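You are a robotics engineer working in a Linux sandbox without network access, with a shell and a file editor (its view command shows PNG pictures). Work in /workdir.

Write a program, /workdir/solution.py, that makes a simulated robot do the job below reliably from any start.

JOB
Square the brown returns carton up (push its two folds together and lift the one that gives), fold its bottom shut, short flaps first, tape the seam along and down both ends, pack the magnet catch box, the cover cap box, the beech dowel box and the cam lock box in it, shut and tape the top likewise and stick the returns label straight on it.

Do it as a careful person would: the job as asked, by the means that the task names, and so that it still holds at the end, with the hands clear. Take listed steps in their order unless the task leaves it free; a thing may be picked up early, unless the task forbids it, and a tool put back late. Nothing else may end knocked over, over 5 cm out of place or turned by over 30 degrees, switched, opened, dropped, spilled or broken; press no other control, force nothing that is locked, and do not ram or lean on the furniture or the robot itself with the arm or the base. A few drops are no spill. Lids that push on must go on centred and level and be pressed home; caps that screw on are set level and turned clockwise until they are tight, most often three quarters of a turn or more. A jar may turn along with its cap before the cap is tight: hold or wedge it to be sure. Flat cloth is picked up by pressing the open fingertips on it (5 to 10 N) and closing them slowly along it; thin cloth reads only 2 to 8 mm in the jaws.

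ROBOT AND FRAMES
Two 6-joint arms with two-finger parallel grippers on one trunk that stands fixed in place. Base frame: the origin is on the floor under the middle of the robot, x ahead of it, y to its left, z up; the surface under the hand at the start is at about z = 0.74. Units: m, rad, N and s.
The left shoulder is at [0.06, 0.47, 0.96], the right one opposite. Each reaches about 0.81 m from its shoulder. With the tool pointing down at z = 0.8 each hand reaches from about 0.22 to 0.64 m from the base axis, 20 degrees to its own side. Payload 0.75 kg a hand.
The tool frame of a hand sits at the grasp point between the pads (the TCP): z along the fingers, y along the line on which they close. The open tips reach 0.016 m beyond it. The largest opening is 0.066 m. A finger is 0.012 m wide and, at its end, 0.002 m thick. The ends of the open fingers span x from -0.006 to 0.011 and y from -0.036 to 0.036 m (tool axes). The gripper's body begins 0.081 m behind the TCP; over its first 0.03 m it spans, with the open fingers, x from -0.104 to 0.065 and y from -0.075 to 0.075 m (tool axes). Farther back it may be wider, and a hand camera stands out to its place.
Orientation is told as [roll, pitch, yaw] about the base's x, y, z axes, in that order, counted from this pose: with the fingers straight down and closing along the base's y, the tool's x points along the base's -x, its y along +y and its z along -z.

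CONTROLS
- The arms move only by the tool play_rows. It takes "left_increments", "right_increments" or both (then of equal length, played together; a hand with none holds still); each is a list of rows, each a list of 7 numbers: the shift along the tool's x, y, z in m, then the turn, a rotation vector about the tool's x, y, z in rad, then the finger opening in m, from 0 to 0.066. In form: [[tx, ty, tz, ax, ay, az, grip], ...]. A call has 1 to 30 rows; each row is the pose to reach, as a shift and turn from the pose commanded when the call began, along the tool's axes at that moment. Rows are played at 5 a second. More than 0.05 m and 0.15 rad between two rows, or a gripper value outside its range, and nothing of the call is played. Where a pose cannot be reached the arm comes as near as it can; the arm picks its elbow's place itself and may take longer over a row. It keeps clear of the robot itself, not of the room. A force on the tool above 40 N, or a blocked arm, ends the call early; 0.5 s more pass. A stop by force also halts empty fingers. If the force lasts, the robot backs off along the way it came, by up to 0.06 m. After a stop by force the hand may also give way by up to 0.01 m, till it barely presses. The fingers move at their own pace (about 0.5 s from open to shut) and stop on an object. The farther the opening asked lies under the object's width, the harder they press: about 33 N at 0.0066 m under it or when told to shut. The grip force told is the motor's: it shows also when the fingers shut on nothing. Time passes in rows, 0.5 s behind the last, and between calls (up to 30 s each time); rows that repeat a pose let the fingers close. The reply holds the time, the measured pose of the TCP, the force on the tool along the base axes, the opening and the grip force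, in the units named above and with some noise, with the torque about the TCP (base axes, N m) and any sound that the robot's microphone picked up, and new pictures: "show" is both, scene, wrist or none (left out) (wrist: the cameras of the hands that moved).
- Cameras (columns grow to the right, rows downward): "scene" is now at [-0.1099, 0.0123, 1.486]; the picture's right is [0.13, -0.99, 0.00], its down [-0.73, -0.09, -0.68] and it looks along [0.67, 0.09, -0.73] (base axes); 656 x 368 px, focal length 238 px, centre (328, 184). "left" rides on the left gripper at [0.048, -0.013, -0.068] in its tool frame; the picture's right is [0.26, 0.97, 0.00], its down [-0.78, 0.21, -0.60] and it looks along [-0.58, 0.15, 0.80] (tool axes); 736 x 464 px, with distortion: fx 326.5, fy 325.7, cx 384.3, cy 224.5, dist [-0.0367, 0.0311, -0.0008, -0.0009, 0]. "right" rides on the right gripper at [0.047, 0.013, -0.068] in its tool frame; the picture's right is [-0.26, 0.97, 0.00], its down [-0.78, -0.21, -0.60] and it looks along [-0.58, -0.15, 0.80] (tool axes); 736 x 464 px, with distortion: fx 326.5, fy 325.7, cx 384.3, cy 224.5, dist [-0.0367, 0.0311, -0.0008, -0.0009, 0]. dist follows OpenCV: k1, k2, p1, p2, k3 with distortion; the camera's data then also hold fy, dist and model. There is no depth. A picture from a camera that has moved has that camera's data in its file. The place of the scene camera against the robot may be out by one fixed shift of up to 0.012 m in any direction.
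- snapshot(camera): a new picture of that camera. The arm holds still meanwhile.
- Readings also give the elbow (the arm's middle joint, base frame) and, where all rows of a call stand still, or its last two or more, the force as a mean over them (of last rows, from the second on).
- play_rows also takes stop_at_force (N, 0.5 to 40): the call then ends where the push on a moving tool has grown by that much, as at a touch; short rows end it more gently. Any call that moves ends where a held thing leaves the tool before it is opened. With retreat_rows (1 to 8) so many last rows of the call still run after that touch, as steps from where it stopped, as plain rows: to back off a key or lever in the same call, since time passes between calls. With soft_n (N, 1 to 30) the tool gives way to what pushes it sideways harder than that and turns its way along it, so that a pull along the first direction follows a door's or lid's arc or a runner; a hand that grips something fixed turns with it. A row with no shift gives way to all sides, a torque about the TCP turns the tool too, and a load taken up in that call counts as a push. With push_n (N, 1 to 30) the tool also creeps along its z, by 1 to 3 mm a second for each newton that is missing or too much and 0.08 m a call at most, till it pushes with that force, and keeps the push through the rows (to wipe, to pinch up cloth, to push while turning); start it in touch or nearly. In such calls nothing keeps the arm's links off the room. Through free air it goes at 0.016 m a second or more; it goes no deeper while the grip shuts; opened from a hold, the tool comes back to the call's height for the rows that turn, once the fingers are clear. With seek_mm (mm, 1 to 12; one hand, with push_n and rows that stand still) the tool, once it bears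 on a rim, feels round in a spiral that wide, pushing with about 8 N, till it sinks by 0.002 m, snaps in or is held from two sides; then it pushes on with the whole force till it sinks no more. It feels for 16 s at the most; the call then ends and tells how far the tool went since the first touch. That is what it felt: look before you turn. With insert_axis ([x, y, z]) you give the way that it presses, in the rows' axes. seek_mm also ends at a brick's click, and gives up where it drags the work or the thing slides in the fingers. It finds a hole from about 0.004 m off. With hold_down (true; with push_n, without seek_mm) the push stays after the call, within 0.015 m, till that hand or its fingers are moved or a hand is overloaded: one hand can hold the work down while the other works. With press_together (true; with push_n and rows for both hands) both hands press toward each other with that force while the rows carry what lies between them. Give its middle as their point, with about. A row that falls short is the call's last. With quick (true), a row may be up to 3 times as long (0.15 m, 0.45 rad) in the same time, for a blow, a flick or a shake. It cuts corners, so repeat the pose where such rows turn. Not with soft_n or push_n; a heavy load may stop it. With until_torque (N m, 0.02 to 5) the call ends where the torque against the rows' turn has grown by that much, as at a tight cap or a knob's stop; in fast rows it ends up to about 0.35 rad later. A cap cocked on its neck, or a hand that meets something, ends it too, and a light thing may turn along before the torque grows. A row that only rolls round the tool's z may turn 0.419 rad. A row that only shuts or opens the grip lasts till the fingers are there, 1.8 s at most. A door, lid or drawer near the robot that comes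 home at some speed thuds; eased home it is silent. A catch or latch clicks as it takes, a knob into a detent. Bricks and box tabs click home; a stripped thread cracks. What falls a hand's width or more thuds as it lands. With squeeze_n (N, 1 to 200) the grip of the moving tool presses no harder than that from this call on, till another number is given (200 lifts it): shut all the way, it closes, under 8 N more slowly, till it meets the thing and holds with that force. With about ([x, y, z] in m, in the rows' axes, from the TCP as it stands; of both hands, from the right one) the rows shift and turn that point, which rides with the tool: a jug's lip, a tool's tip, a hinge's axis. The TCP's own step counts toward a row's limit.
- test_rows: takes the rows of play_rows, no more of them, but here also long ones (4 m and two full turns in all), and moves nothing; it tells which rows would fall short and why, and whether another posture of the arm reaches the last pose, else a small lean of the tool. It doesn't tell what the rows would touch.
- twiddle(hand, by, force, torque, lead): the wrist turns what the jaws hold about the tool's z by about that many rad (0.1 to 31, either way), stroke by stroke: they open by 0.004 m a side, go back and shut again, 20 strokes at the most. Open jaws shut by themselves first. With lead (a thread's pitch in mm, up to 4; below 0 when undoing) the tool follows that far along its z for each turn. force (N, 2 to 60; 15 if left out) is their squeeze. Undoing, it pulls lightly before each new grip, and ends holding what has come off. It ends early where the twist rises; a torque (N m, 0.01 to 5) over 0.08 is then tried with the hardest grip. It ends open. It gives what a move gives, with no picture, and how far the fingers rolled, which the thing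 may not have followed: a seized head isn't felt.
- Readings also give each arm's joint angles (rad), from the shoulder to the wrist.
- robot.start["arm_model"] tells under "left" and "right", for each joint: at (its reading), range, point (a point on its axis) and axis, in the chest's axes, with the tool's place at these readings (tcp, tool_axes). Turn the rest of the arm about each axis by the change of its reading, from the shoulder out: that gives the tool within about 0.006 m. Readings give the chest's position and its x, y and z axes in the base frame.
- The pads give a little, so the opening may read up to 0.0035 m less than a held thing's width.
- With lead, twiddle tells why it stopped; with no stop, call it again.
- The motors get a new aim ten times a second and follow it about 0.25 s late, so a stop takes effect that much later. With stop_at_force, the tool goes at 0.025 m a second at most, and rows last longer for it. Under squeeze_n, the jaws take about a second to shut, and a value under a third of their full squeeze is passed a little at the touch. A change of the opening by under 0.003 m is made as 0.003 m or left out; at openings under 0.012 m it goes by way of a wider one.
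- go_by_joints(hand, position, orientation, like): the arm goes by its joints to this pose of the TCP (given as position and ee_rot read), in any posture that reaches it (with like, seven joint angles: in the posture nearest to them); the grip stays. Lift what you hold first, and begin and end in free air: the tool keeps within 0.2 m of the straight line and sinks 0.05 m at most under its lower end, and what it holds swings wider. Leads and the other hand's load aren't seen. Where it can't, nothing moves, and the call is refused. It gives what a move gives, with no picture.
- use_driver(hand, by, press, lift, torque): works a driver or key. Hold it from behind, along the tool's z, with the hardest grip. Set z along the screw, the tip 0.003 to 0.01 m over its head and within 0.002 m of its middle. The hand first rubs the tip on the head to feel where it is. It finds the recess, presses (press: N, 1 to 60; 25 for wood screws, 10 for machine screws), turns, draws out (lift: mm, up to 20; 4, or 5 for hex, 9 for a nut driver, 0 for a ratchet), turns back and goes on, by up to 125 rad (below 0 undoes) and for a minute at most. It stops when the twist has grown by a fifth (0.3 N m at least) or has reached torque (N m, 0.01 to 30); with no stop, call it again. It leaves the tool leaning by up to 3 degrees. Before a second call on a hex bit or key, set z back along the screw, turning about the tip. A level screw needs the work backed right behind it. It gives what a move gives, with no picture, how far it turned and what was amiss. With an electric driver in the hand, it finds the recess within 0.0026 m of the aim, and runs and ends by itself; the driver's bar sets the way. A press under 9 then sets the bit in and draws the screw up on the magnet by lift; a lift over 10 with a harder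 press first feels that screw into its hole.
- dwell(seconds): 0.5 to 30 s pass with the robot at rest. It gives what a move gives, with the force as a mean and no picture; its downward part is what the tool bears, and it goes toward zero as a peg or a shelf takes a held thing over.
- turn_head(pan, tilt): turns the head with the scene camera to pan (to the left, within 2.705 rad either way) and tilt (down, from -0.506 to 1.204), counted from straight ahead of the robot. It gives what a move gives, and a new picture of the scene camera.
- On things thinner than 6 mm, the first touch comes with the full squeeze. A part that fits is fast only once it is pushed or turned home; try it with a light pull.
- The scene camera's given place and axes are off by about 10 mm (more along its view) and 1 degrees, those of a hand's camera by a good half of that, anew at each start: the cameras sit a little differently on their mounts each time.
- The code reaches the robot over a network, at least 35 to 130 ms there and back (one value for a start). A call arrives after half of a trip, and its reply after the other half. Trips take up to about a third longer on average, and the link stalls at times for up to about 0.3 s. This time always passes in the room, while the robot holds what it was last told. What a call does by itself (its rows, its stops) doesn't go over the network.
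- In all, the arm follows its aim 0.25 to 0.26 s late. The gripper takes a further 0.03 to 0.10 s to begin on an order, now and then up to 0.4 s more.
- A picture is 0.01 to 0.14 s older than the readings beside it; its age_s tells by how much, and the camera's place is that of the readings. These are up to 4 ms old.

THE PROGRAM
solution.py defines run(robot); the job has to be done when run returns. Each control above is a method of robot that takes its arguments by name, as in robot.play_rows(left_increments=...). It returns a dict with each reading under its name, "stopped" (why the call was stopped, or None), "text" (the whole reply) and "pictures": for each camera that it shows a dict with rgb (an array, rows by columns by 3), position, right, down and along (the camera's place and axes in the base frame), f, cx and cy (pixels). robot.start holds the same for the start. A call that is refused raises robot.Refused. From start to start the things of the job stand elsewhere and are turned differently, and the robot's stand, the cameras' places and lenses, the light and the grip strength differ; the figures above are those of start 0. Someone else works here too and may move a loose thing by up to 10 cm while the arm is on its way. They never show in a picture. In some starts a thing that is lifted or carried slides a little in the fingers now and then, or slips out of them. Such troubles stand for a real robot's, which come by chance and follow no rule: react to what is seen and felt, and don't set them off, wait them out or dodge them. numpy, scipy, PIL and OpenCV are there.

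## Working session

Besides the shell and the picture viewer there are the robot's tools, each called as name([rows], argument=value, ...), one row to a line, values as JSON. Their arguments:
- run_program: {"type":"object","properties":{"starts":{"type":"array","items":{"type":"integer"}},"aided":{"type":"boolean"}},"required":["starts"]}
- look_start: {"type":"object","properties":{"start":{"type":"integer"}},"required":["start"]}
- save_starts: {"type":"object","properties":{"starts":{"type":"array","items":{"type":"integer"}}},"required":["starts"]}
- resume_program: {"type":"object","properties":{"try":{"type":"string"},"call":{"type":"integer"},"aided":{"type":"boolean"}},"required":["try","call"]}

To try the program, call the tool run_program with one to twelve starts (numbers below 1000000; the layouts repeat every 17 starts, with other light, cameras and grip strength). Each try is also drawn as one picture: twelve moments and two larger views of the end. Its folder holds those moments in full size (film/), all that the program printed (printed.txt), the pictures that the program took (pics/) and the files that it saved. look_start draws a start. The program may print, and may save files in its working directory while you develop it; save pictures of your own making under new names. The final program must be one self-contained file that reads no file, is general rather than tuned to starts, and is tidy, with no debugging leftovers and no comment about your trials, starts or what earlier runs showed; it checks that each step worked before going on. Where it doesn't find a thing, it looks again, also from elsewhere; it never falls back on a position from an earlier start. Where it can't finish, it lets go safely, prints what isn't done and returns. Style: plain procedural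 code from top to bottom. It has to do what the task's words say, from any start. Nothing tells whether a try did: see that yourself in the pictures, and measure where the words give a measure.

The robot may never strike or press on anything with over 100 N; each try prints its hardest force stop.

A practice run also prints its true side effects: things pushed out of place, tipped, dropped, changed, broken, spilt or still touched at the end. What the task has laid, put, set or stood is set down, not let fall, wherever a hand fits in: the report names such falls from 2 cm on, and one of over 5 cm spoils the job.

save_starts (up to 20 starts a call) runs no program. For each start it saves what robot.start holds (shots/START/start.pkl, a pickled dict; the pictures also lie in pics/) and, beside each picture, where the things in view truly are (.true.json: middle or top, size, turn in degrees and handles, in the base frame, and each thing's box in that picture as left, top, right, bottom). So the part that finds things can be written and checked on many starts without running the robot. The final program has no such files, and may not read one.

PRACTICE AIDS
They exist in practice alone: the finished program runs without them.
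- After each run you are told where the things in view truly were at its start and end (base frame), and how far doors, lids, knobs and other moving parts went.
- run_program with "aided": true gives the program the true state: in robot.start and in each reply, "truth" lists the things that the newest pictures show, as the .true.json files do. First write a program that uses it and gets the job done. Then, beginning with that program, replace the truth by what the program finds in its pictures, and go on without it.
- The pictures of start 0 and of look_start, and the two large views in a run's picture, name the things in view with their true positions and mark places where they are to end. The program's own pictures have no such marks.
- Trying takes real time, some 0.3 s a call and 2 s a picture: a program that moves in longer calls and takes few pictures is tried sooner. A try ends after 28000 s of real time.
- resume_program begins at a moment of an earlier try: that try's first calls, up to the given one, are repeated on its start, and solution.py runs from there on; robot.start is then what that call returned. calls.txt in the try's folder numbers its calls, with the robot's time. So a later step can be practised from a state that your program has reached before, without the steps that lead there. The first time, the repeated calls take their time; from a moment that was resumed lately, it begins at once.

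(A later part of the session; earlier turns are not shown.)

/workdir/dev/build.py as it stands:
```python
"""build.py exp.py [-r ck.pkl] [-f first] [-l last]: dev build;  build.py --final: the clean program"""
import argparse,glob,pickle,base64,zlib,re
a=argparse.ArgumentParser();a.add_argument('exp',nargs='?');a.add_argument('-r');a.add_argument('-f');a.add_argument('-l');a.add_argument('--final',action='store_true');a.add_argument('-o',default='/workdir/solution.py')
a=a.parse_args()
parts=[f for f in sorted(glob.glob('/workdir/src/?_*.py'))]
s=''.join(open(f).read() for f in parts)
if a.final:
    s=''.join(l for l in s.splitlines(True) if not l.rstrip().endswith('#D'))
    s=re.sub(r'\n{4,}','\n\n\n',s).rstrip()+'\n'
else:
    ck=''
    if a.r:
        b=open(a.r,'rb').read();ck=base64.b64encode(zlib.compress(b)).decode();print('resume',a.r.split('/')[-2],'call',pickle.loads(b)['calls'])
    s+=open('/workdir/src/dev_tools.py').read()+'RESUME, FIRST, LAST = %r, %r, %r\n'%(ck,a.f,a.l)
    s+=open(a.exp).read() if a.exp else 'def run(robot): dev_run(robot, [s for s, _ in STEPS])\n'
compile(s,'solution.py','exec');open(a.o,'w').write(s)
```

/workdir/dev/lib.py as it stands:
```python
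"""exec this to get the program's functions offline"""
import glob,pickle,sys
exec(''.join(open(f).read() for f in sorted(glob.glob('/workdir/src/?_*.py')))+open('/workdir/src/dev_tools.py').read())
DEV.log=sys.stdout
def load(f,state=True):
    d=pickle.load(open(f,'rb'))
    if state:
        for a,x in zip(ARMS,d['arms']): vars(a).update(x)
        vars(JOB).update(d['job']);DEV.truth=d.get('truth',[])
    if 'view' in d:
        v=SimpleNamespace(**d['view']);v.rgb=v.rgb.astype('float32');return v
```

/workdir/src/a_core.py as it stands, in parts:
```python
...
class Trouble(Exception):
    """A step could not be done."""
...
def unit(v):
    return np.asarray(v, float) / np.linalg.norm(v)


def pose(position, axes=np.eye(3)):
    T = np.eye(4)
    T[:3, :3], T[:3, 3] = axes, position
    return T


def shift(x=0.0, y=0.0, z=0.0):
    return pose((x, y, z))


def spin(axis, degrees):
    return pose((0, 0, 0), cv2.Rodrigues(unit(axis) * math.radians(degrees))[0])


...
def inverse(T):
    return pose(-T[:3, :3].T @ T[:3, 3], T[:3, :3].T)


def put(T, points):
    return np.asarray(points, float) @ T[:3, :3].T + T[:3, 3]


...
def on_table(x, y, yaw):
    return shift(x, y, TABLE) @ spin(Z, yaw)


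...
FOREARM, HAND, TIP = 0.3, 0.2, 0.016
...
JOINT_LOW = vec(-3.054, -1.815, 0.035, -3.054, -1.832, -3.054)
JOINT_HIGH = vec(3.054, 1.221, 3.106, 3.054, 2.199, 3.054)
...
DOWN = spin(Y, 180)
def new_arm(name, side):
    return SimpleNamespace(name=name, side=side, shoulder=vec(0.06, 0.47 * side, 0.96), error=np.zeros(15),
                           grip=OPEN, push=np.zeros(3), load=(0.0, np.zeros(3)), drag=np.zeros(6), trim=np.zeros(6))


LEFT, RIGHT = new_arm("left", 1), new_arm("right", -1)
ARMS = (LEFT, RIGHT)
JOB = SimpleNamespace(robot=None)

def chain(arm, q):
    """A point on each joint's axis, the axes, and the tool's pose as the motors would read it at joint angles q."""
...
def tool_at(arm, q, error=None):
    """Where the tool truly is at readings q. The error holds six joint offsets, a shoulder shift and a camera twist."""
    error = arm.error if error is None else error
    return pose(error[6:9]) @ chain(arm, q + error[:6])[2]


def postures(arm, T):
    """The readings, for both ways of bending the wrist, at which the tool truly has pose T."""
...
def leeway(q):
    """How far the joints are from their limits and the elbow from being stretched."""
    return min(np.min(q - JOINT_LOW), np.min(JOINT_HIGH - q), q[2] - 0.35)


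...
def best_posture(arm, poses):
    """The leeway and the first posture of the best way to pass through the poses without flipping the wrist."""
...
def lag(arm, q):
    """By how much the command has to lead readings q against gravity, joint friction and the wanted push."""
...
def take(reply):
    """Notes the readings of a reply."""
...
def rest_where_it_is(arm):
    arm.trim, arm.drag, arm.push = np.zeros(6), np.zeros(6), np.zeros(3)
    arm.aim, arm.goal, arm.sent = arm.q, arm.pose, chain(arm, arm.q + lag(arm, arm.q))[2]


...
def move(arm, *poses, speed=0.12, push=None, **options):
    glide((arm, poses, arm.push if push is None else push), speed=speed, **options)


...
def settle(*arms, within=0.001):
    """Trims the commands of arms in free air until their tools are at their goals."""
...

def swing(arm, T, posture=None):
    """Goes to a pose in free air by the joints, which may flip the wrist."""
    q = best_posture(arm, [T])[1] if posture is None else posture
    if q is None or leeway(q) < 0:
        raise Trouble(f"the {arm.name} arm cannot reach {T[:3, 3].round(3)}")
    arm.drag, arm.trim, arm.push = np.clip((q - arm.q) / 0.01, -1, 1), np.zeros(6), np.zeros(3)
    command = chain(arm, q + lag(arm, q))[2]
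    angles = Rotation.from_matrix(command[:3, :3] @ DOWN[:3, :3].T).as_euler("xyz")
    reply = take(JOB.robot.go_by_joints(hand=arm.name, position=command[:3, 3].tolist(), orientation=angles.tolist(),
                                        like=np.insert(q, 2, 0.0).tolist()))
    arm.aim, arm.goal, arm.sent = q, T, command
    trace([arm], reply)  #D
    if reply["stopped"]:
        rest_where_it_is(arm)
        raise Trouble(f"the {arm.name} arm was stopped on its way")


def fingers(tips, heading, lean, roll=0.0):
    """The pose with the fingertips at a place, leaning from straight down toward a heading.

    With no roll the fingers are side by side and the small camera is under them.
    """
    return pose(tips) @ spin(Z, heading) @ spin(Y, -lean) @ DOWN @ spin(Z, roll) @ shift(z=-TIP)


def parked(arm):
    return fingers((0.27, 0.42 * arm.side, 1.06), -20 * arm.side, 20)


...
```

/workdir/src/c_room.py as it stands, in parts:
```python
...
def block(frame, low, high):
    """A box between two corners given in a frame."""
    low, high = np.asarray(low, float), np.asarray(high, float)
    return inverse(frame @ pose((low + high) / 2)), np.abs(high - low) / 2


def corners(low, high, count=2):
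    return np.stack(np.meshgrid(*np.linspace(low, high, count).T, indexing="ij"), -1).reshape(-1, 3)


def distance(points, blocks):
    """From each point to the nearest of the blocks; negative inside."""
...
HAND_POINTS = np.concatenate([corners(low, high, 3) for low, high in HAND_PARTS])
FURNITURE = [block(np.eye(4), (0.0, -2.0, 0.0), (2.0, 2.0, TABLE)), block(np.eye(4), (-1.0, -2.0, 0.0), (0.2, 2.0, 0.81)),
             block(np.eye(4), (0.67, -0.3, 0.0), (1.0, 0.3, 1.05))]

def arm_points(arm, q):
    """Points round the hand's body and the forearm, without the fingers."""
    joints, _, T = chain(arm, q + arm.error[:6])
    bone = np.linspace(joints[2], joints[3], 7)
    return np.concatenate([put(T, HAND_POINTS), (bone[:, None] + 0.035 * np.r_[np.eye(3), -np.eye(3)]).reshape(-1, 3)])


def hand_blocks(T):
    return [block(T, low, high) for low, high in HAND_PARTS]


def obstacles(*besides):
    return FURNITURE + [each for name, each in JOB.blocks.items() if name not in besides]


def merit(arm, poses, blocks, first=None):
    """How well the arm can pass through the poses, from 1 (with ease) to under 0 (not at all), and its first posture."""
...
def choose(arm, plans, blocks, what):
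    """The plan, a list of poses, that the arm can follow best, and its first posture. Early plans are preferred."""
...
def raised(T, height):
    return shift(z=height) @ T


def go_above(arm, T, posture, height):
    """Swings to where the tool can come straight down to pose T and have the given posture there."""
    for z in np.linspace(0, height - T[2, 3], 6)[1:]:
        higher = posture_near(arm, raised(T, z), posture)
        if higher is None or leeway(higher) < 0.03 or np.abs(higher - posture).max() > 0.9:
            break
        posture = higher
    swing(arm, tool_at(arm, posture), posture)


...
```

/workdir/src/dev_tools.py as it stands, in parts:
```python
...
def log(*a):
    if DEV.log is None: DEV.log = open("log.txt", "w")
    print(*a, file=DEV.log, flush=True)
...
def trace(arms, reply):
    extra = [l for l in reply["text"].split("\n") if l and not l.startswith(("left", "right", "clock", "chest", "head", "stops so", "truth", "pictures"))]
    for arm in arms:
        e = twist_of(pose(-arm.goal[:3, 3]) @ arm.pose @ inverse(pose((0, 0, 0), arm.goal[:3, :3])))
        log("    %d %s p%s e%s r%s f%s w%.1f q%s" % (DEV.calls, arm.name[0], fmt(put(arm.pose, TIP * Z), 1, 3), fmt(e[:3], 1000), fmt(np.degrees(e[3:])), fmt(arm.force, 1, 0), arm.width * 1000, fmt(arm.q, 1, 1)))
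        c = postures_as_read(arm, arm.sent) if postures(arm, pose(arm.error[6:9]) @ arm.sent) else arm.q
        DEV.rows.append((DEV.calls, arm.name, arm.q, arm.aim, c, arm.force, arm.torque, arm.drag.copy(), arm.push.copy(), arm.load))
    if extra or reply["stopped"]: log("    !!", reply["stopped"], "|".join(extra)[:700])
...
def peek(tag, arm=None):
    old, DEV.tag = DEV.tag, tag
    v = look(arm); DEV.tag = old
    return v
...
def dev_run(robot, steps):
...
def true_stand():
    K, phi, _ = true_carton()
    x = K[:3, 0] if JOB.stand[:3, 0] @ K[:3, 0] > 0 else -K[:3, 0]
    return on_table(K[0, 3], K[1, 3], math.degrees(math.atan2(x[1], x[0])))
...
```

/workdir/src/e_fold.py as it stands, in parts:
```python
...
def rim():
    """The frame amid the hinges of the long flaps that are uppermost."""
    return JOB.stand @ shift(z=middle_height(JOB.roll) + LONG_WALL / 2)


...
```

View /workdir/dev/v.png

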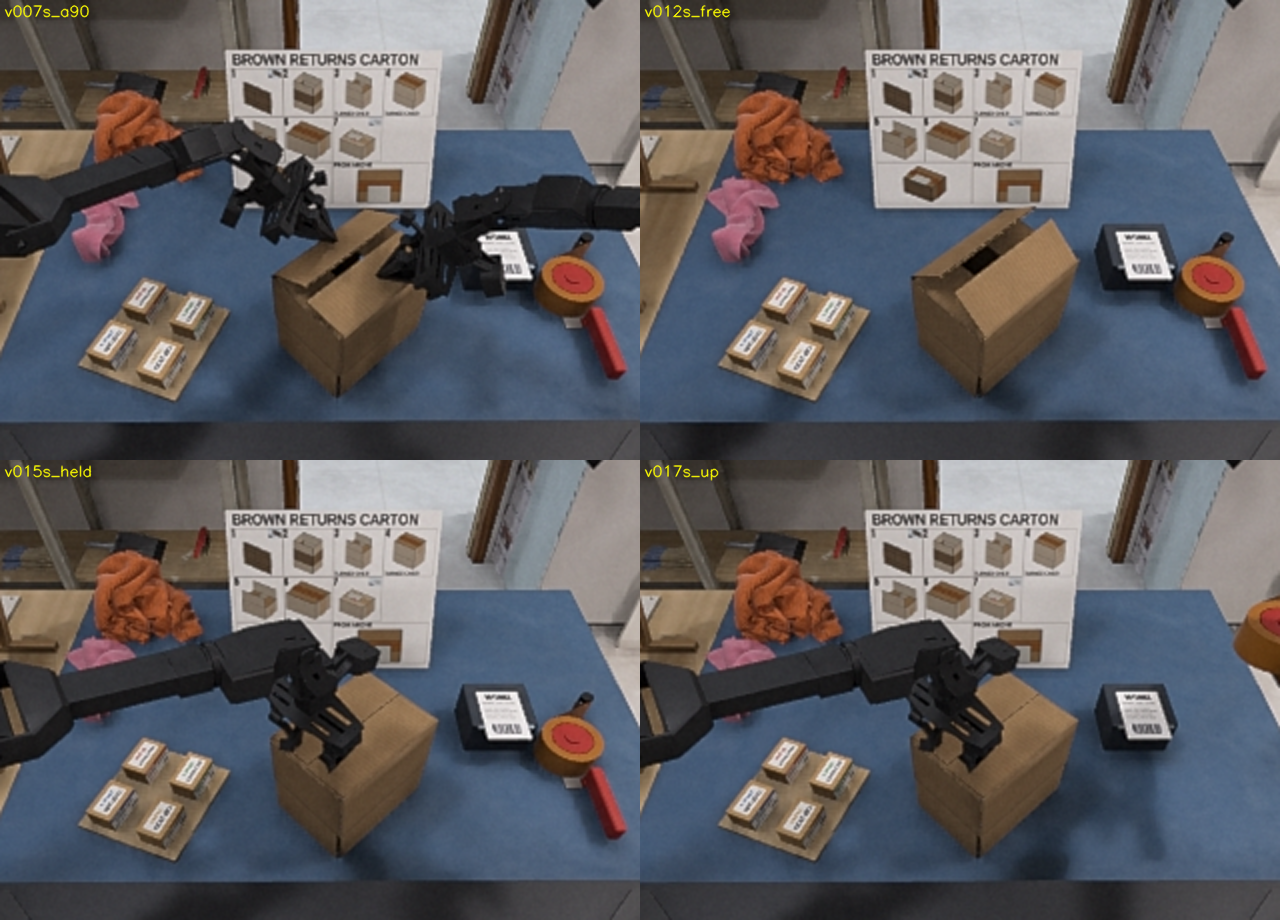

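```bash
cd /workdir && cat > dev/y6.py <<'E'
def gun_at(x, z, alpha):
    return rim() @ pose((x, 0, z), np.column_stack([-Z, -X, Y])) @ spin(Z, -alpha) @ JOB.hold
XA, ZT = -0.109, 0.002
def rehold():
    peek("s"); JOB.stand = true_stand(); R = rim()
    move(LEFT, *[LEFT.goal] * 2, push=0 * Z); move(LEFT, raised(LEFT.goal, 0.06), speed=0.05)
    peek("s"); JOB.stand = true_stand(); R = rim()
    opts = [[R @ fingers((0.085, 0, z), 180, lean, 180) for z in (0.06, 0.004)] for lean in (5, 7)]
    for o in opts: log(merit(LEFT, o, obstacles()))
    plan, q = choose(LEFT, opts, obstacles(), "hold")
    swing(LEFT, plan[0], q); move(LEFT, plan[1], speed=0.04); move(LEFT, *[plan[1]] * 3, push=-10 * Z); peek("held")
def to_wall():
    way = [gun_at(XA - 0.04, 0.04, -10), gun_at(XA - 0.04, -0.05, -10), gun_at(XA - 0.012, -0.05, -10), gun_at(XA, 0.014, -15), gun_at(0, 0.014, -25), gun_at(0.11, 0.014, -35), gun_at(0.121, -0.05, -55)]
    s, q = merit(RIGHT, way, obstacles()); log(s, q)
    s, q = merit(RIGHT, way[:5], obstacles()); log(s, q)
    swing(RIGHT, way[0], q); move(RIGHT, way[1], speed=0.08); settle(RIGHT); peek("near", RIGHT); peek("near")
def stick():
    t = JOB.stand[:3, 0]; f = 6
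    move(RIGHT, gun_at(XA - 0.012, -0.05, -10), speed=0.03); move(RIGHT, *[RIGHT.goal] * 3, push=f * t); take(JOB.robot.dwell(seconds=1)); peek("on", RIGHT); peek("on")
    move(RIGHT, gun_at(XA - 0.012, ZT, -10), speed=0.03); peek("edge", RIGHT); peek("edge")
    for a in (30, 60, 90):
        c, s = math.cos(math.radians(a)), math.sin(math.radians(a))
        move(RIGHT, gun_at(XA - 0.012 * c, ZT + 0.012 * s, -10), push=f * (c * t - s * Z), speed=0.02)
    move(RIGHT, gun_at(XA + 0.05, ZT + 0.012, -10), speed=0.03); peek("top", RIGHT); peek("top")
def run(robot): dev_run(robot, [calibrate, rehold, to_wall, stick])
E
python3 dev/build.py dev/y6.py -r runs/040_start3/ck_end.pkl -f rehold
```

```text
resume 040_start3 call 186
```

resume_program(try="040_start3", call=186, aided=true)

```text
start 3: the program ran to its end; ended at 300 s after 9 calls; force stops 0; side effects: returns back bottom is still touched; returns front bottom is still touched; returns gun is still touched; picture: runs/041_start3/film.png
truly, at the start (base frame, m): brown returns carton middle [0.41, 0.005, 0.742], turned -90.0 degrees; magnet catch box middle [0.447, 0.315, 0.767], turned 159.0 degrees; brown returns carton inside top [0.365, 0.005, 0.818], turned -90.0 degrees; cover cap box middle [0.35, 0.353, 0.767], turned 159.0 degrees; beech dowel box middle [0.412, 0.225, 0.767], turned 159.0 degrees; cam lock box middle [0.315, 0.263, 0.767], turned 159.0 degrees; returns label middle [0.514, -0.335, 0.815], turned -90.0 degrees; returns board middle [0.381, 0.289, 0.744], turned 159.0 degrees; brown returns carton back bottom flap middle [0.321, -0.145, 0.751], turned to 0.0 degrees (shut 90.0, open 0.0); brown returns carton front bottom flap middle [0.321, 0.005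, 0.742], turned to 0.0 degrees (shut 90.0, open 0.0); brown returns carton back wall middle [0.41, -0.145, 0.751], turned to 178.0 degrees (shut 90.0, open 0.0); brown returns carton left bottom flap middle [0.325, 0.035, 0.748], turned to 0.0 degrees (shut 90.0, open 0.0); brown returns carton left wall middle [0.41, 0.035, 0.748], turned to 2.0 degrees (shut 90.0, open 0.0); brown returns carton back top flap middle [0.499, -0.145, 0.751], turned to 0.0 degrees (shut 90.0, open 0.0); brown returns carton front top flap middle [0.499, 0.005, 0.742], turned to 0.0 degrees (shut 90.0, open 0.0); brown returns carton left top flap middle [0.495, 0.035, 0.748], turned to 0.0 degrees (shut 90.0, open 0.0)
truly, at the end (base frame, m): brown returns carton middle [0.332, -0.104, 0.867], turned -46.0 degrees; magnet catch box middle [0.447, 0.315, 0.767], turned 159.0 degrees; cover cap box middle [0.35, 0.353, 0.767], turned 159.0 degrees; beech dowel box middle [0.412, 0.225, 0.767], turned 159.0 degrees; cam lock box middle [0.315, 0.263, 0.767], turned 159.0 degrees; returns label middle [0.514, -0.335, 0.815], turned -90.0 degrees; brown returns carton left bottom flap middle [0.34, -0.004, 0.911], turned to 93.0 degrees (shut 90.0, open 0.0); red tape gun middle [0.439, -0.473, 1.02], turned 0.0 degrees; brown returns carton left wall middle [0.314, 0.025, 0.866], turned to 87.8 degrees (shut 90.0, open 0.0); brown returns carton front bottom flap middle [0.359, -0.077, 0.918], turned to 89.7 degrees (shut 90.0, open 0.0); brown returns carton back bottom flap middle [0.418, -0.027, 0.917], turned to 90.4 degrees (shut 90.0, open 0.0); brown returns carton back wall middle [0.446, 0.0, 0.867], turned to 92.2 degrees (shut 90.0, open 0.0); brown returns carton left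 top flap middle [0.314, 0.024, 0.781], turned to 0.0 degrees (shut 90.0, open 0.0); brown returns carton front top flap middle [0.333, -0.103, 0.778], turned to 1.1 degrees (shut 90.0, open 0.0); brown returns carton back top flap middle [0.445, -0.001, 0.778], turned to 1.3 degrees (shut 90.0, open 0.0); label feeder middle [0.54, -0.335, 0.777], turned -90.0 degrees
truly, parts that move: brown returns carton back bottom flap turns from 90 (shut) to 0 (open) degrees: 0 at the start, 0 to 90.5 on the way, 90.4 at the end; brown returns carton front bottom flap turns from 90 (shut) to 0 (open) degrees: 0 at the start, 0 to 90.4 on the way, 89.7 at the end; brown returns carton back wall turns from 90 (shut) to 0 (open) degrees: 178 at the start, 92 to 178 on the way, 92.2 at the end; brown returns carton left bottom flap turns from 90 (shut) to 0 (open) degrees: 0 at the start, 0 to 93.1 on the way, 93 at the end; brown returns carton left wall turns from 90 (shut) to 0 (open) degrees: 2 at the start, 2 to 88 on the way, 87.8 at the end; brown returns carton back top flap turns from 90 (shut) to 0 (open) degrees: 0 at the start, -0.9 to 1.3 on the way, 1.3 at the end; brown returns carton front top flap turns from 90 (shut) to 0 (open) degrees: 0 at the start, 0 to 2.2 on the way, 1.1 at the end; brown returns carton left top flap turns from 90 (shut) to 0 (open) degrees: 0 at the start, 0 to 0 on the way, 0 at the end
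t(), orientation=angles.tolist(),
                 ~~~~~~~~~~~~~~~~~~~~~~^^^^^^^^^^^^^^^^^^^^^^^^^^^^^^^^^^^^^^^^^^^^^^^^^^^^^^^^^^^^^^^^^^^^^^^^^^^^^^
                                        like=np.insert(q, 2, 0.0).tolist()))
                                        ^^^^^^^^^^^^^^^^^^^^^^^^^^^^^^^^^^^
  File "solution.py", line 842, in call
    r = a(**kw)
    return self._answer()
           ~~~~~~~~~~~~^^
Refused: it found no way there; nothing moved
```

```bash
cd /workdir && dev/lg 041 rehold 130 | sed 's/ z\[.*phi/ phi/'; python3 dev/mont.py runs/041_start3/v*r_{on,edge,top}.pkl runs/041_start3/v*s_top.pkl -c 2 -s 1
```

```text
== rehold call 186 t=0 real 0
  v001s_s t=0 K[0.389 -0.052 0.867] x[-0.70 0.71 -0.01] phi=88.0 bb=90 fb=90 lb=93 rb=94
    188 l p[0.329 0.007 0.920] e[-0.1 -0.3 -1.1] r[-0.0 -0.5 -0.1] f[1 -1 8] w65.0 q[1.1 0.6 1.2 -0.0 1.2 0.3]
    189 l p[0.328 0.007 0.976] e[-1.3 0.4 -4.8] r[0.4 -0.1 -0.2] f[-0 1 -5] w66.0 q[1.1 0.5 1.0 -0.0 1.4 0.3]
  v002s_s t=294 K[0.389 -0.052 0.866] x[-0.70 0.71 0.00] phi=87.8 bb=53 fb=53 lb=93 rb=94
(np.float64(0.5291500128149371), array([ 1.05146902,  0.57768846,  0.95339696, -0.01150498,  1.48961954,
       -2.865255  ]))
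(np.float64(0.5464730009546557), array([ 1.05523228,  0.54402233,  1.013473  , -0.02096506,  1.42959223,
       -2.8600581 ]))
   choose left hold 0.53
    191 l p[0.328 0.008 0.977] e[-1.3 0.2 -0.1] r[0.0 0.4 -0.1] f[-7 13 -4] w66.0 q[1.1 0.6 1.0 -0.0 1.5 -2.9]
    192 l p[0.331 0.007 0.928] e[1.2 -0.7 7.2] r[-0.9 -0.3 0.1] f[2 -3 11] w65.6 q[1.0 0.6 1.1 -0.0 1.3 -2.9]
    193 l p[0.330 0.008 0.919] e[0.8 -0.0 -1.9] r[-0.3 0.0 0.3] f[3 -6 22] w64.8 q[1.0 0.6 1.1 -0.0 1.3 -2.9]
  v003s_held t=300 K[0.389 -0.052 0.867] x[-0.70 0.71 -0.00] phi=87.8 bb=90 fb=90 lb=93 rb=94
== to_wall call 194 t=300 real 18
-inf None
-inf None
Traceback (most recent call last):
  File "solution.py", line 917, in dev_run
    s()
    ~^^
  File "solution.py", line 959, in to_wall
    swing(RIGHT, way[0], q); move(RIGHT, way[1], speed=0.08); settle(RIGHT); peek("near", RIGHT); peek("near")
    ~~~~~^^^^^^^^^^^^^^^^^^
  File "solution.py", line 302, in swing
    reply = take(JOB.robot.go_by_joints(hand=arm.name, position=command[:3, 3].tolist(), orientation=angles.tolist(),
                 ~~~~~~~~~~~~~~~~~~~~~~^^^^^^^^^^^^^^^^^^^^^^^^^^^^^^^^^^^^^^^^^^^^^^^^^^^^^^^^^^^^^^^^^^^^^^^^^^^^^^
  File "solution.py", line 842, in call
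    r = a(**kw)
Refused: it found no way there; nothing moved
Traceback (most recent call last):
  File "/workdir/dev/mont.py", line 22, in <module>
    a=a.parse_args();mont(a.files,a.c,a.s,a.o,a.f,a.k)
                     ~~~~^^^^^^^^^^^^^^^^^^^^^^^^^^^^^
  File "/workdir/dev/mont.py", line 9, in mont
    im=load(f).copy()
       ~~~~^^^
  File "/workdir/dev/mont.py", line 4, in load
    if f.endswith('.pkl'): return pickle.load(open(f,'rb'))['pic']['rgb']
                                              ~~~~^^^^^^^^
FileNotFoundError: [Errno 2] No such file or directory: 'runs/041_start3/v*r_on.pkl'
```

```bash
cd /workdir && cat > dev/reach.py <<'E'
exec(open('dev/lib.py').read())
load('runs/041_start3/ck_to_wall.pkl')
JOB.blocks={}
def gun_at(x, z, alpha, hold):
    return rim() @ pose((x, 0, z), np.column_stack([-Z, -X, Y])) @ spin(Z, -alpha) @ hold
KEY=[(-0.145,0.04,-15),(-0.145,-0.05,-15),(-0.121,-0.05,-15),(-0.109,0.014,-15),(-0.05,0.014,-18),(0,0.014,-25),(0.05,0.014,-30),(0.109,0.014,-40),(0.121,-0.02,-50),(0.121,-0.055,-55),(0.135,-0.055,-35),(0.15,0.04,-35)]
def way(lean):
    h=fingers((-0.075 - 0.1074, 0.0369, -0.008), 0, lean); return [gun_at(*k,h) for k in KEY]
if __name__=='__main__':
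  for lean in (10,40):
    print('now',lean)
    for T in way(lean): print([q.round(1).tolist() for q in postures(RIGHT,T)])
  for lean in (0,20,42):
    print('lean',lean)
    for hd in (105,120,135,150,165,180,195):
        row=[]
        for c in ((0.33,-0.02),(0.33,-0.08),(0.38,-0.02),(0.38,-0.08)):
            m=[]
            for roll in (180,0):
                JOB.stand,JOB.roll=on_table(*c,hd),roll
                m.append(max(-9,merit(RIGHT,way(lean),FURNITURE)[0]))
            row.append('%5.1f/%4.1f'%tuple(m))
        print(hd,*row)
E
python3 dev/reach.py
```

```text
now 10
[[0.6, -0.1, 1.9, 2.3, 0.2, 0.5], [0.6, -0.1, 1.9, -0.8, -0.2, -2.6]]
[[0.6, 0.1, 2.1, 2.9, 0.4, -0.0], [0.6, 0.1, 2.1, -0.3, -0.5, 3.1]]
[[0.7, 0.1, 2.1, 3.0, 0.4, -0.1], [0.7, 0.1, 2.1, -0.1, -0.4, 3.0]]
[[0.7, -0.1, 2.0, 3.1, 0.2, -0.2], [0.7, -0.1, 2.0, -0.1, -0.2, 3.0]]
[[0.9, -0.0, 2.0, -2.3, 0.3, -1.0], [0.9, -0.0, 2.0, 0.8, -0.3, 2.1]]
[[1.1, 0.0, 1.9, -2.0, 0.5, -1.5], [1.1, 0.0, 1.9, 1.2, -0.5, 1.7]]
[[1.3, 0.1, 1.8, -1.8, 0.6, -1.7], [1.3, 0.1, 1.8, 1.3, -0.7, 1.5]]
[[1.5, 0.3, 1.6, -1.7, 0.8, -1.9], [1.5, 0.3, 1.6, 1.5, -0.9, 1.2]]
[[1.6, 0.5, 1.5, -1.7, 0.9, -2.0], [1.6, 0.5, 1.5, 1.4, -1.0, 1.2]]
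[[1.6, 0.6, 1.5, -1.8, 1.0, -1.9], [1.6, 0.6, 1.5, 1.3, -1.0, 1.2]]
[[1.5, 0.4, 1.7, -1.8, 0.9, -1.6], [1.5, 0.4, 1.7, 1.3, -0.9, 1.5]]
[[1.5, 0.3, 1.4, -1.6, 0.8, -2.0], [1.5, 0.3, 1.4, 1.6, -0.9, 1.1]]
now 40
[[0.7, 0.0, 1.5, -0.1, 0.7, 3.0], [0.7, 0.0, 1.5, 3.0, -0.8, -0.1]]
[[0.7, 0.1, 1.7, -0.2, 0.4, 3.1], [0.7, 0.1, 1.7, 2.9, -0.5, -0.0]]
[[0.8, 0.1, 1.7, -0.3, 0.5, -3.0], [0.8, 0.1, 1.7, 2.8, -0.5, 0.1]]
[[0.8, 0.0, 1.6, -0.3, 0.7, -3.1], [0.8, 0.0, 1.6, 2.9, -0.7, 0.1]]
[[1.0, 0.1, 1.5, -0.5, 0.8, -2.8], [1.0, 0.1, 1.5, 2.6, -0.8, 0.3]]
[[1.2, 0.2, 1.4, -0.8, 0.9, -2.6], [1.2, 0.2, 1.4, 2.4, -0.9, 0.5]]
[[1.4, 0.3, 1.3, -0.9, 1.1, -2.5], [1.4, 0.3, 1.3, 2.3, -1.1, 0.6]]
[[1.5, 0.6, 0.9, -1.0, 1.3, -2.6], [1.5, 0.6, 0.9, 2.1, -1.4, 0.5]]
[[1.6, 0.8, 0.8, -1.1, 1.4, -2.6], [1.6, 0.8, 0.8, 2.0, -1.4, 0.5]]
[[1.6, 0.9, 0.8, -1.2, 1.4, -2.6], [1.6, 0.9, 0.8, 2.0, -1.5, 0.6]]
[[1.5, 0.6, 1.1, -1.0, 1.2, -2.4], [1.5, 0.6, 1.1, 2.1, -1.2, 0.7]]
[[1.6, 0.7, 0.6, -0.9, 1.4, -2.7], [1.6, 0.7, 0.6, 2.2, -1.5, 0.4]]
lean 0
105  -9.0/-9.0   0.6/ 0.2  -9.0/-9.0   0.6/ 0.1
120   0.8/ 0.4   1.0/ 0.9   0.8/ 0.4   1.0/ 0.7
135   0.3/ 0.3  -9.0/-0.3  -9.0/-0.1  -9.0/-9.0
150  -9.0/-9.0  -9.0/-9.0  -9.0/-9.0  -9.0/-9.0
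165  -9.0/-9.0  -9.0/-9.0  -9.0/-9.0  -9.0/-9.0
180  -0.1/-0.2  -0.0/-0.1   0.7/ 0.5   0.9/ 0.8
195   1.0/ 1.0   0.8/ 0.8  -0.4/ 0.5   1.0/ 0.9
lean 20
105  -9.0/-9.0  -9.0/-9.0  -9.0/-9.0  -9.0/-9.0
120  -9.0/-9.0   1.0/ 0.7  -9.0/-9.0   1.0/ 0.7
135  -9.0/ 0.3  -9.0/-0.0  -9.0/-0.1  -9.0/-9.0
150  -9.0/-9.0  -0.0/-9.0  -9.0/-9.0   0.2/-9.0
165  -0.0/-9.0   0.2/-9.0  -0.2/-9.0  -0.1/-9.0
180  -9.0/-9.0  -9.0/-9.0  -9.0/-9.0  -9.0/-9.0
195   0.0/-0.1   0.4/ 0.1  -9.0/ 0.9   0.9/ 0.7
lean 42
105  -9.0/-9.0  -9.0/-9.0  -9.0/-9.0  -9.0/-9.0
120  -9.0/-9.0  -9.0/-9.0  -9.0/-9.0  -9.0/-9.0
135  -9.0/-9.0   0.3/ 0.5  -9.0/-0.5  -0.1/ 0.0
150  -9.0/-9.0  -9.0/-9.0  -9.0/-9.0  -9.0/-9.0
165  -9.0/-9.0  -9.0/-9.0  -9.0/-9.0  -9.0/-9.0
180  -9.0/-9.0  -9.0/-9.0  -9.0/-9.0  -9.0/-9.0
195  -9.0/-9.0  -9.0/-9.0  -9.0/-9.0  -9.0/-9.0
```

```bash
cd /workdir && cat > /tmp/t.py <<'E'
exec(open('dev/lib.py').read())
load('runs/041_start3/ck_to_wall.pkl')
def gun_at(x, z, alpha, bank=0):
    return rim() @ shift(x,0,z) @ spin(X,bank) @ pose((0, 0, 0), np.column_stack([-Z, -X, Y])) @ spin(Z, -alpha) @ JOB.hold
for a in (-15,-20,-25):
  for b in (0,-4,-8):
    w=[gun_at(-0.135,0.04,a,b),gun_at(-0.135,-0.0,a,b),gun_at(-0.135,-0.05,a,b),gun_at(-0.121,-0.05,a,b),gun_at(-0.121,0.0,a,b),gun_at(-0.109,0.014,a,b),gun_at(-0.08,0.014,a,b),gun_at(-0.05,0.014,a,b)]
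    s,q=merit(RIGHT,w,obstacles()); s2,q2=merit(RIGHT,w[2:],obstacles())
    print(a,b,round(s,2),round(s2,2),None if q2 is None else q2.round(1), min(distance(arm_points(RIGHT,postures(RIGHT,T)[0]),hand_blocks(LEFT.pose)).min() for T in w).round(3))
E
python3 /tmp/t.py
```

```text
-15 0 -inf -0.18 [ 0.6  0.1  2.1 -0.2 -0.4  3.1] 0.064
-15 -4 -inf -0.06 [ 0.6  0.   2.2 -0.2 -0.6  3. ] 0.066
-15 -8 -inf 0.01 [ 0.6  0.   2.3 -0.2 -0.7  3. ] 0.067
-20 0 0.19 0.57 [ 0.7  0.1  2.1 -0.  -0.4  2.8] 0.053
-20 -4 0.43 0.62 [ 0.7  0.   2.2 -0.  -0.6  2.8] 0.053
-20 -8 0.49 0.61 [ 0.7  0.   2.3 -0.  -0.7  2.8] 0.055
-25 0 0.3 0.75 [ 0.7  0.1  2.1  0.1 -0.5  2.6] 0.04
-25 -4 0.79 1.0 [ 0.7  0.1  2.2  0.1 -0.6  2.6] 0.041
-25 -8 1.0 1.0 [ 0.7  0.1  2.3  0.1 -0.7  2.7] 0.044
```

```bash
cd /workdir && python3 - <<'E'
s=open('dev/y6.py').read()
i=s.index("def to_wall"); j=s.index("def stick")
s=s[:i]+'''def to_wall():
    way = [gun_at(-0.135, z, -20) for z in (0.04, 0, -0.05)] + [gun_at(-0.109, 0.014, -20), gun_at(-0.05, 0.014, -20)]
    s, q = merit(RIGHT, way, obstacles()); log(s, q)
    swing(RIGHT, way[0], q); move(RIGHT, *way[1:3], speed=0.06); settle(RIGHT); peek("near", RIGHT); peek("near")
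'''+s[j:].replace("-10)","-20)").replace("-10),","-20),")
open('dev/y6.py','w').write(s)
E
python3 dev/build.py dev/y6.py -r runs/041_start3/ck_to_wall.pkl
```

```text
resume 041_start3 call 194
```

resume_program(try="041_start3", call=194, aided=true)

```text
start 3: the program ran to its end; ended at 300 s after 1 calls; force stops 0; side effects: returns back bottom is still touched; returns front bottom is still touched; returns gun is still touched; picture: runs/042_start3/film.png
truly, at the start (base frame, m): brown returns carton middle [0.41, 0.005, 0.742], turned -90.0 degrees; magnet catch box middle [0.447, 0.315, 0.767], turned 159.0 degrees; brown returns carton inside top [0.365, 0.005, 0.818], turned -90.0 degrees; cover cap box middle [0.35, 0.353, 0.767], turned 159.0 degrees; beech dowel box middle [0.412, 0.225, 0.767], turned 159.0 degrees; cam lock box middle [0.315, 0.263, 0.767], turned 159.0 degrees; returns label middle [0.514, -0.335, 0.815], turned -90.0 degrees; returns board middle [0.381, 0.289, 0.744], turned 159.0 degrees; brown returns carton back bottom flap middle [0.321, -0.145, 0.751], turned to 0.0 degrees (shut 90.0, open 0.0); brown returns carton front bottom flap middle [0.321, 0.005, 0.742], turned to 0.0 degrees (shut 90.0, open 0.0); brown returns carton back wall middle [0.41, -0.145, 0.751], turned to 178.0 degrees (shut 90.0, open 0.0); brown returns carton left bottom flap middle [0.325, 0.035, 0.748], turned to 0.0 degrees (shut 90.0, open 0.0); brown returns carton left wall middle [0.41, 0.035, 0.748], turned to 2.0 degrees (shut 90.0, open 0.0); brown returns carton back top flap middle [0.499, -0.145, 0.751], turned to 0.0 degrees (shut 90.0, open 0.0); brown returns carton front top flap middle [0.499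, 0.005, 0.742], turned to 0.0 degrees (shut 90.0, open 0.0); brown returns carton left top flap middle [0.495, 0.035, 0.748], turned to 0.0 degrees (shut 90.0, open 0.0)
truly, at the end (base frame, m): brown returns carton middle [0.332, -0.104, 0.867], turned -46.0 degrees; magnet catch box middle [0.447, 0.315, 0.767], turned 159.0 degrees; brown returns carton inside top [0.387, -0.05, 0.911], turned -46.0 degrees; cover cap box middle [0.35, 0.353, 0.767], turned 159.0 degrees; beech dowel box middle [0.412, 0.225, 0.767], turned 159.0 degrees; cam lock box middle [0.315, 0.263, 0.767], turned 159.0 degrees; returns label middle [0.514, -0.335, 0.815], turned -90.0 degrees; brown returns carton left bottom flap middle [0.34, -0.004, 0.911], turned to 93.0 degrees (shut 90.0, open 0.0); red tape gun middle [0.439, -0.473, 1.02], turned 0.0 degrees; brown returns carton left wall middle [0.314, 0.025, 0.866], turned to 87.8 degrees (shut 90.0, open 0.0); brown returns carton front bottom flap middle [0.359, -0.077, 0.918], turned to 89.7 degrees (shut 90.0, open 0.0); brown returns carton back bottom flap middle [0.418, -0.027, 0.917], turned to 90.4 degrees (shut 90.0, open 0.0); brown returns carton back wall middle [0.446, 0.0, 0.867], turned to 92.2 degrees (shut 90.0, open 0.0); brown returns carton right bottom flap middle [0.438, -0.1, 0.911], turned to 94.1 degrees (shut 90.0, open 0.0); brown returns carton left top flap middle [0.314, 0.024, 0.781], turned to 0.0 degrees (shut 90.0, open 0.0); brown returns carton front top flap middle [0.333, -0.103, 0.778], turned to 1.1 degrees (shut 90.0, open 0.0)
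truly, parts that move: brown returns carton back bottom flap turns from 90 (shut) to 0 (open) degrees: 0 at the start, 0 to 90.5 on the way, 90.4 at the end; brown returns carton front bottom flap turns from 90 (shut) to 0 (open) degrees: 0 at the start, 0 to 90.4 on the way, 89.7 at the end; brown returns carton back wall turns from 90 (shut) to 0 (open) degrees: 178 at the start, 92 to 178 on the way, 92.2 at the end; brown returns carton left bottom flap turns from 90 (shut) to 0 (open) degrees: 0 at the start, 0 to 93 on the way, 93 at the end; brown returns carton left wall turns from 90 (shut) to 0 (open) degrees: 2 at the start, 2 to 88 on the way, 87.8 at the end; brown returns carton back top flap turns from 90 (shut) to 0 (open) degrees: 0 at the start, 0 to 0 on the way, 0 at the end; brown returns carton front top flap turns from 90 (shut) to 0 (open) degrees: 0 at the start, 0 to 1.4 on the way, 1.1 at the end; brown returns carton left top flap turns from 90 (shut) to 0 (open) degrees: 0 at the start, 0 to 0 on the way, 0 at the end
t(), orientation=angles.tolist(),
                 ~~~~~~~~~~~~~~~~~~~~~~^^^^^^^^^^^^^^^^^^^^^^^^^^^^^^^^^^^^^^^^^^^^^^^^^^^^^^^^^^^^^^^^^^^^^^^^^^^^^^
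                                        like=np.insert(q, 2, 0.0).tolist()))
                                        ^^^^^^^^^^^^^^^^^^^^^^^^^^^^^^^^^^^
  File "solution.py", line 842, in call
    r = a(**kw)
    return self._answer()
           ~~~~~~~~~~~~^^
Refused: it found no way there; nothing moved
```

```bash
cd /workdir && dev/lg 042 to_wall 130 | sed 's/ z\[.*phi/ phi/'; python3 dev/mont.py runs/042_start3/v*r_{on,edge,top}.pkl runs/042_start3/v*s_top.pkl -c 2 -s 1
```

```text
== to_wall call 194 t=0 real 0
0.1866901413231999 [ 0.68237956 -0.07791144  1.95320966 -0.13186302 -0.14243675  2.94437883]
Traceback (most recent call last):
  File "solution.py", line 917, in dev_run
    s()
    ~^^
  File "solution.py", line 958, in to_wall
    swing(RIGHT, way[0], q); move(RIGHT, *way[1:3], speed=0.06); settle(RIGHT); peek("near", RIGHT); peek("near")
    ~~~~~^^^^^^^^^^^^^^^^^^
  File "solution.py", line 302, in swing
    reply = take(JOB.robot.go_by_joints(hand=arm.name, position=command[:3, 3].tolist(), orientation=angles.tolist(),
                 ~~~~~~~~~~~~~~~~~~~~~~^^^^^^^^^^^^^^^^^^^^^^^^^^^^^^^^^^^^^^^^^^^^^^^^^^^^^^^^^^^^^^^^^^^^^^^^^^^^^^
  File "solution.py", line 842, in call
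    r = a(**kw)
Refused: it found no way there; nothing moved
Traceback (most recent call last):
  File "/workdir/dev/mont.py", line 22, in <module>
    a=a.parse_args();mont(a.files,a.c,a.s,a.o,a.f,a.k)
                     ~~~~^^^^^^^^^^^^^^^^^^^^^^^^^^^^^
  File "/workdir/dev/mont.py", line 9, in mont
    im=load(f).copy()
       ~~~~^^^
  File "/workdir/dev/mont.py", line 4, in load
    if f.endswith('.pkl'): return pickle.load(open(f,'rb'))['pic']['rgb']
                                              ~~~~^^^^^^^^
FileNotFoundError: [Errno 2] No such file or directory: 'runs/042_start3/v*r_on.pkl'
```

```bash
cd /workdir && python3 - <<'E'
s=open('src/a_core.py').read()
i=s.index("def swing("); j=s.index("def fingers(")
s=s[:i]+'''def go_by_joints(arm, q, splits=2):
    """Goes straight in joint space, which may flip the wrist. A way that is refused is halved."""
    arm.drag, arm.trim, arm.push = np.clip((q - arm.q) / 0.01, -1, 1), np.zeros(6), np.zeros(3)
    command = chain(arm, q + lag(arm, q))[2]
    angles = Rotation.from_matrix(command[:3, :3] @ DOWN[:3, :3].T).as_euler("xyz")
    try:
        reply = take(JOB.robot.go_by_joints(hand=arm.name, position=command[:3, 3].tolist(), orientation=angles.tolist(),
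                                            like=np.insert(q, 2, 0.0).tolist()))
    except JOB.robot.Refused:
        log("    refused", q.round(1))  #D
        if splits == 0:
            raise Trouble(f"the {arm.name} arm finds no way to {command[:3, 3].round(3)}")
        halfway = (arm.q + q) / 2
        halfway[4] = math.copysign(max(0.25, abs(halfway[4])), halfway[4])
        go_by_joints(arm, halfway, splits - 1)
        return go_by_joints(arm, q, splits - 1)
    arm.aim, arm.goal, arm.sent = q, tool_at(arm, q), command
    trace([arm], reply)  #D
    if reply["stopped"]:
        rest_where_it_is(arm)
        raise Trouble(f"the {arm.name} arm was stopped on its way")


'''+s[j:]
i=s.index("def parked(")
tail=s[i:]; s=s[:i].rstrip()+"\n"
s=s.replace("drag=np.zeros(6), trim=np.zeros(6))","drag=np.zeros(6), trim=np.zeros(6),\n                           held=np.zeros((0, 3)))")
s=s.replace("JOB = SimpleNamespace(robot=None)","JOB = SimpleNamespace(robot=None, blocks={})")
open('src/a_core.py','w').write(s)
s=open('src/c_room.py').read()
s=s.replace('''             block(np.eye(4), (0.67, -0.3, 0.0), (1.0, 0.3, 1.05))]''','''             block(np.eye(4), (0.67, -0.3, 0.0), (1.0, 0.3, 1.05)), block(np.eye(4), (-1.0, -0.2, 0.0), (-0.04, 0.2, 2.0))]''')
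i=s.index("def go_above")
s=s[:i]+'''def other_arm(arm):
    """Blocks round the other arm's hand, forearm and what it holds."""
    other = RIGHT if arm is LEFT else LEFT
    joints, axes, T = chain(other, other.q + other.error[:6])
    along = unit(joints[3] - joints[2])
    forearm = pose(joints[2], np.column_stack([np.cross(axes[2], along), axes[2], along]))
    blocks = hand_blocks(T) + [block(forearm, (-0.035, -0.035, 0), (0.035, 0.035, FOREARM))]
    return blocks + ([block(T, other.held.min(axis=0), other.held.max(axis=0))] if len(other.held) else [])


def clearance(arm, q, blocks):
    reaching = put(tool_at(arm, q), np.r_[FINGER_POINTS, arm.held])
    return distance(np.r_[arm_points(arm, q), reaching], blocks).min()


def route(arm, goal):
    """Postures that lead to the goal clear of everything, by way of raised ones where need be."""
    def lifted(q, by):
        return np.clip(q - by * np.eye(6)[1], JOINT_LOW + 0.1, JOINT_HIGH - 0.1)

    blocks, start = obstacles() + other_arm(arm), arm.q
    ends = clearance(arm, start, blocks), clearance(arm, goal, blocks)
    ways = [[]] + [[lifted(q, by) for q in pair] for by in (0.2, 0.45, 0.8)
                   for pair in ([start], [goal], [(start + goal) / 2], [start, goal])]
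    best = (-math.inf, None)
    for way in ways:
        stops = [start, *way, goal]
        path = np.concatenate([np.linspace(A, B, 2 + int(np.abs(B - A).max() / 0.12)) for A, B in zip(stops, stops[1:])])
        wanted = np.minimum(0.03, np.minimum(*(room + 0.04 * np.abs(path - q).max(axis=1)
                                               for room, q in zip(ends, (start, goal)))))
        spare = min(clearance(arm, q, blocks) - room for q, room in zip(path, wanted))
        best = max(best, (spare, stops[1:]), key=lambda each: each[0])
        if spare > -0.002:
            break
    if len(best[1]) > 1 or best[0] < -0.002: log("    route", len(best[1]), round(best[0], 3), np.round(ends, 3))  #D
    return best[1]


def swing(arm, T, posture=None):
    """Goes to a pose through free air."""
    q = best_posture(arm, [T])[1] if posture is None else posture
    if q is None or leeway(q) < 0:
        raise Trouble(f"the {arm.name} arm cannot reach {T[:3, 3].round(3)}")
    for stop in route(arm, q):
        go_by_joints(arm, stop)


'''+tail+"\n\n"+s[i:]
s=s.replace("FURNITURE = [","FINGER_POINTS = corners((0, -0.04, -0.04), (0, 0.04, TIP))\nFURNITURE = [",1)
open('src/c_room.py','w').write(s)
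s=open('dev/y6.py').read()
s=s.replace('''def to_wall():
''','''def to_wall():
    RIGHT.held = put(inverse(JOB.hold), corners((-0.295, -0.012, -0.029), (0.012, 0.117, 0.029), 3)); JOB.blocks.pop("gun", 0)
    JOB.blocks["carton"] = block(JOB.stand, (-0.109, -0.079, 0), (0.109, 0.079, 0.18))
''').replace("merit(RIGHT, way, obstacles())","merit(RIGHT, way, FURNITURE)")
open('dev/y6.py','w').write(s)
E
python3 dev/build.py dev/y6.py -r runs/041_start3/ck_to_wall.pkl
```

```text
resume 041_start3 call 194
```

resume_program(try="041_start3", call=194, aided=true)

```text
start 3: the program ran to its end; ended at 322 s after 25 calls; force stops 0; side effects: returns back bottom is still touched; returns front bottom is still touched; returns gun is still touched; picture: runs/043_start3/film.png
truly, at the start (base frame, m): brown returns carton middle [0.41, 0.005, 0.742], turned -90.0 degrees; magnet catch box middle [0.447, 0.315, 0.767], turned 159.0 degrees; brown returns carton inside top [0.365, 0.005, 0.818], turned -90.0 degrees; cover cap box middle [0.35, 0.353, 0.767], turned 159.0 degrees; beech dowel box middle [0.412, 0.225, 0.767], turned 159.0 degrees; cam lock box middle [0.315, 0.263, 0.767], turned 159.0 degrees; returns label middle [0.514, -0.335, 0.815], turned -90.0 degrees; returns board middle [0.381, 0.289, 0.744], turned 159.0 degrees; brown returns carton back bottom flap middle [0.321, -0.145, 0.751], turned to 0.0 degrees (shut 90.0, open 0.0); brown returns carton front bottom flap middle [0.321, 0.005, 0.742], turned to 0.0 degrees (shut 90.0, open 0.0); brown returns carton back wall middle [0.41, -0.145, 0.751], turned to 178.0 degrees (shut 90.0, open 0.0); brown returns carton left bottom flap middle [0.325, 0.035, 0.748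], turned to 0.0 degrees (shut 90.0, open 0.0); brown returns carton left wall middle [0.41, 0.035, 0.748], turned to 2.0 degrees (shut 90.0, open 0.0); brown returns carton back top flap middle [0.499, -0.145, 0.751], turned to 0.0 degrees (shut 90.0, open 0.0); brown returns carton front top flap middle [0.499, 0.005, 0.742], turned to 0.0 degrees (shut 90.0, open 0.0); brown returns carton left top flap middle [0.495, 0.035, 0.748], turned to 0.0 degrees (shut 90.0, open 0.0)
truly, at the end (base frame, m): brown returns carton middle [0.332, -0.103, 0.867], turned -46.0 degrees; magnet catch box middle [0.447, 0.315, 0.767], turned 159.0 degrees; cover cap box middle [0.35, 0.353, 0.767], turned 159.0 degrees; beech dowel box middle [0.412, 0.225, 0.767], turned 159.0 degrees; cam lock box middle [0.315, 0.263, 0.767], turned 159.0 degrees; returns label middle [0.514, -0.335, 0.815], turned -90.0 degrees; brown returns carton left bottom flap middle [0.34, -0.003, 0.911], turned to 93.0 degrees (shut 90.0, open 0.0); red tape gun middle [0.446, -0.11, 1.072], turned -50.0 degrees; brown returns carton left wall middle [0.314, 0.025, 0.866], turned to 87.8 degrees (shut 90.0, open 0.0); brown returns carton front bottom flap middle [0.359, -0.076, 0.918], turned to 90.0 degrees (shut 90.0, open 0.0); brown returns carton back bottom flap middle [0.418, -0.026, 0.917], turned to 90.5 degrees (shut 90.0, open 0.0); brown returns carton back wall middle [0.446, 0.001, 0.867], turned to 92.2 degrees (shut 90.0, open 0.0); brown returns carton right bottom flap middle [0.438, -0.099, 0.911], turned to 94.1 degrees (shut 90.0, open 0.0); brown returns carton left top flap middle [0.315, 0.025, 0.781], turned to 0.0 degrees (shut 90.0, open 0.0); brown returns carton front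 top flap middle [0.333, -0.103, 0.778], turned to 0.6 degrees (shut 90.0, open 0.0); returns board middle [0.381, 0.289, 0.744], turned 159.0 degrees
truly, parts that move: brown returns carton back bottom flap turns from 90 (shut) to 0 (open) degrees: 0 at the start, 0 to 90.5 on the way, 90.5 at the end; brown returns carton front bottom flap turns from 90 (shut) to 0 (open) degrees: 0 at the start, 0 to 90 on the way, 90 at the end; brown returns carton back wall turns from 90 (shut) to 0 (open) degrees: 178 at the start, 92.2 to 178 on the way, 92.2 at the end; brown returns carton left bottom flap turns from 90 (shut) to 0 (open) degrees: 0 at the start, 0 to 93 on the way, 93 at the end; brown returns carton left wall turns from 90 (shut) to 0 (open) degrees: 2 at the start, 2 to 87.8 on the way, 87.8 at the end; brown returns carton back top flap turns from 90 (shut) to 0 (open) degrees: 0 at the start, 0 to 0 on the way, 0 at the end; brown returns carton front top flap turns from 90 (shut) to 0 (open) degrees: 0 at the start, 0 to 1.1 on the way, 0.6 at the end; brown returns carton left top flap turns from 90 (shut) to 0 (open) degrees: 0 at the start, 0 to 0 on the way, 0 at the end
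```

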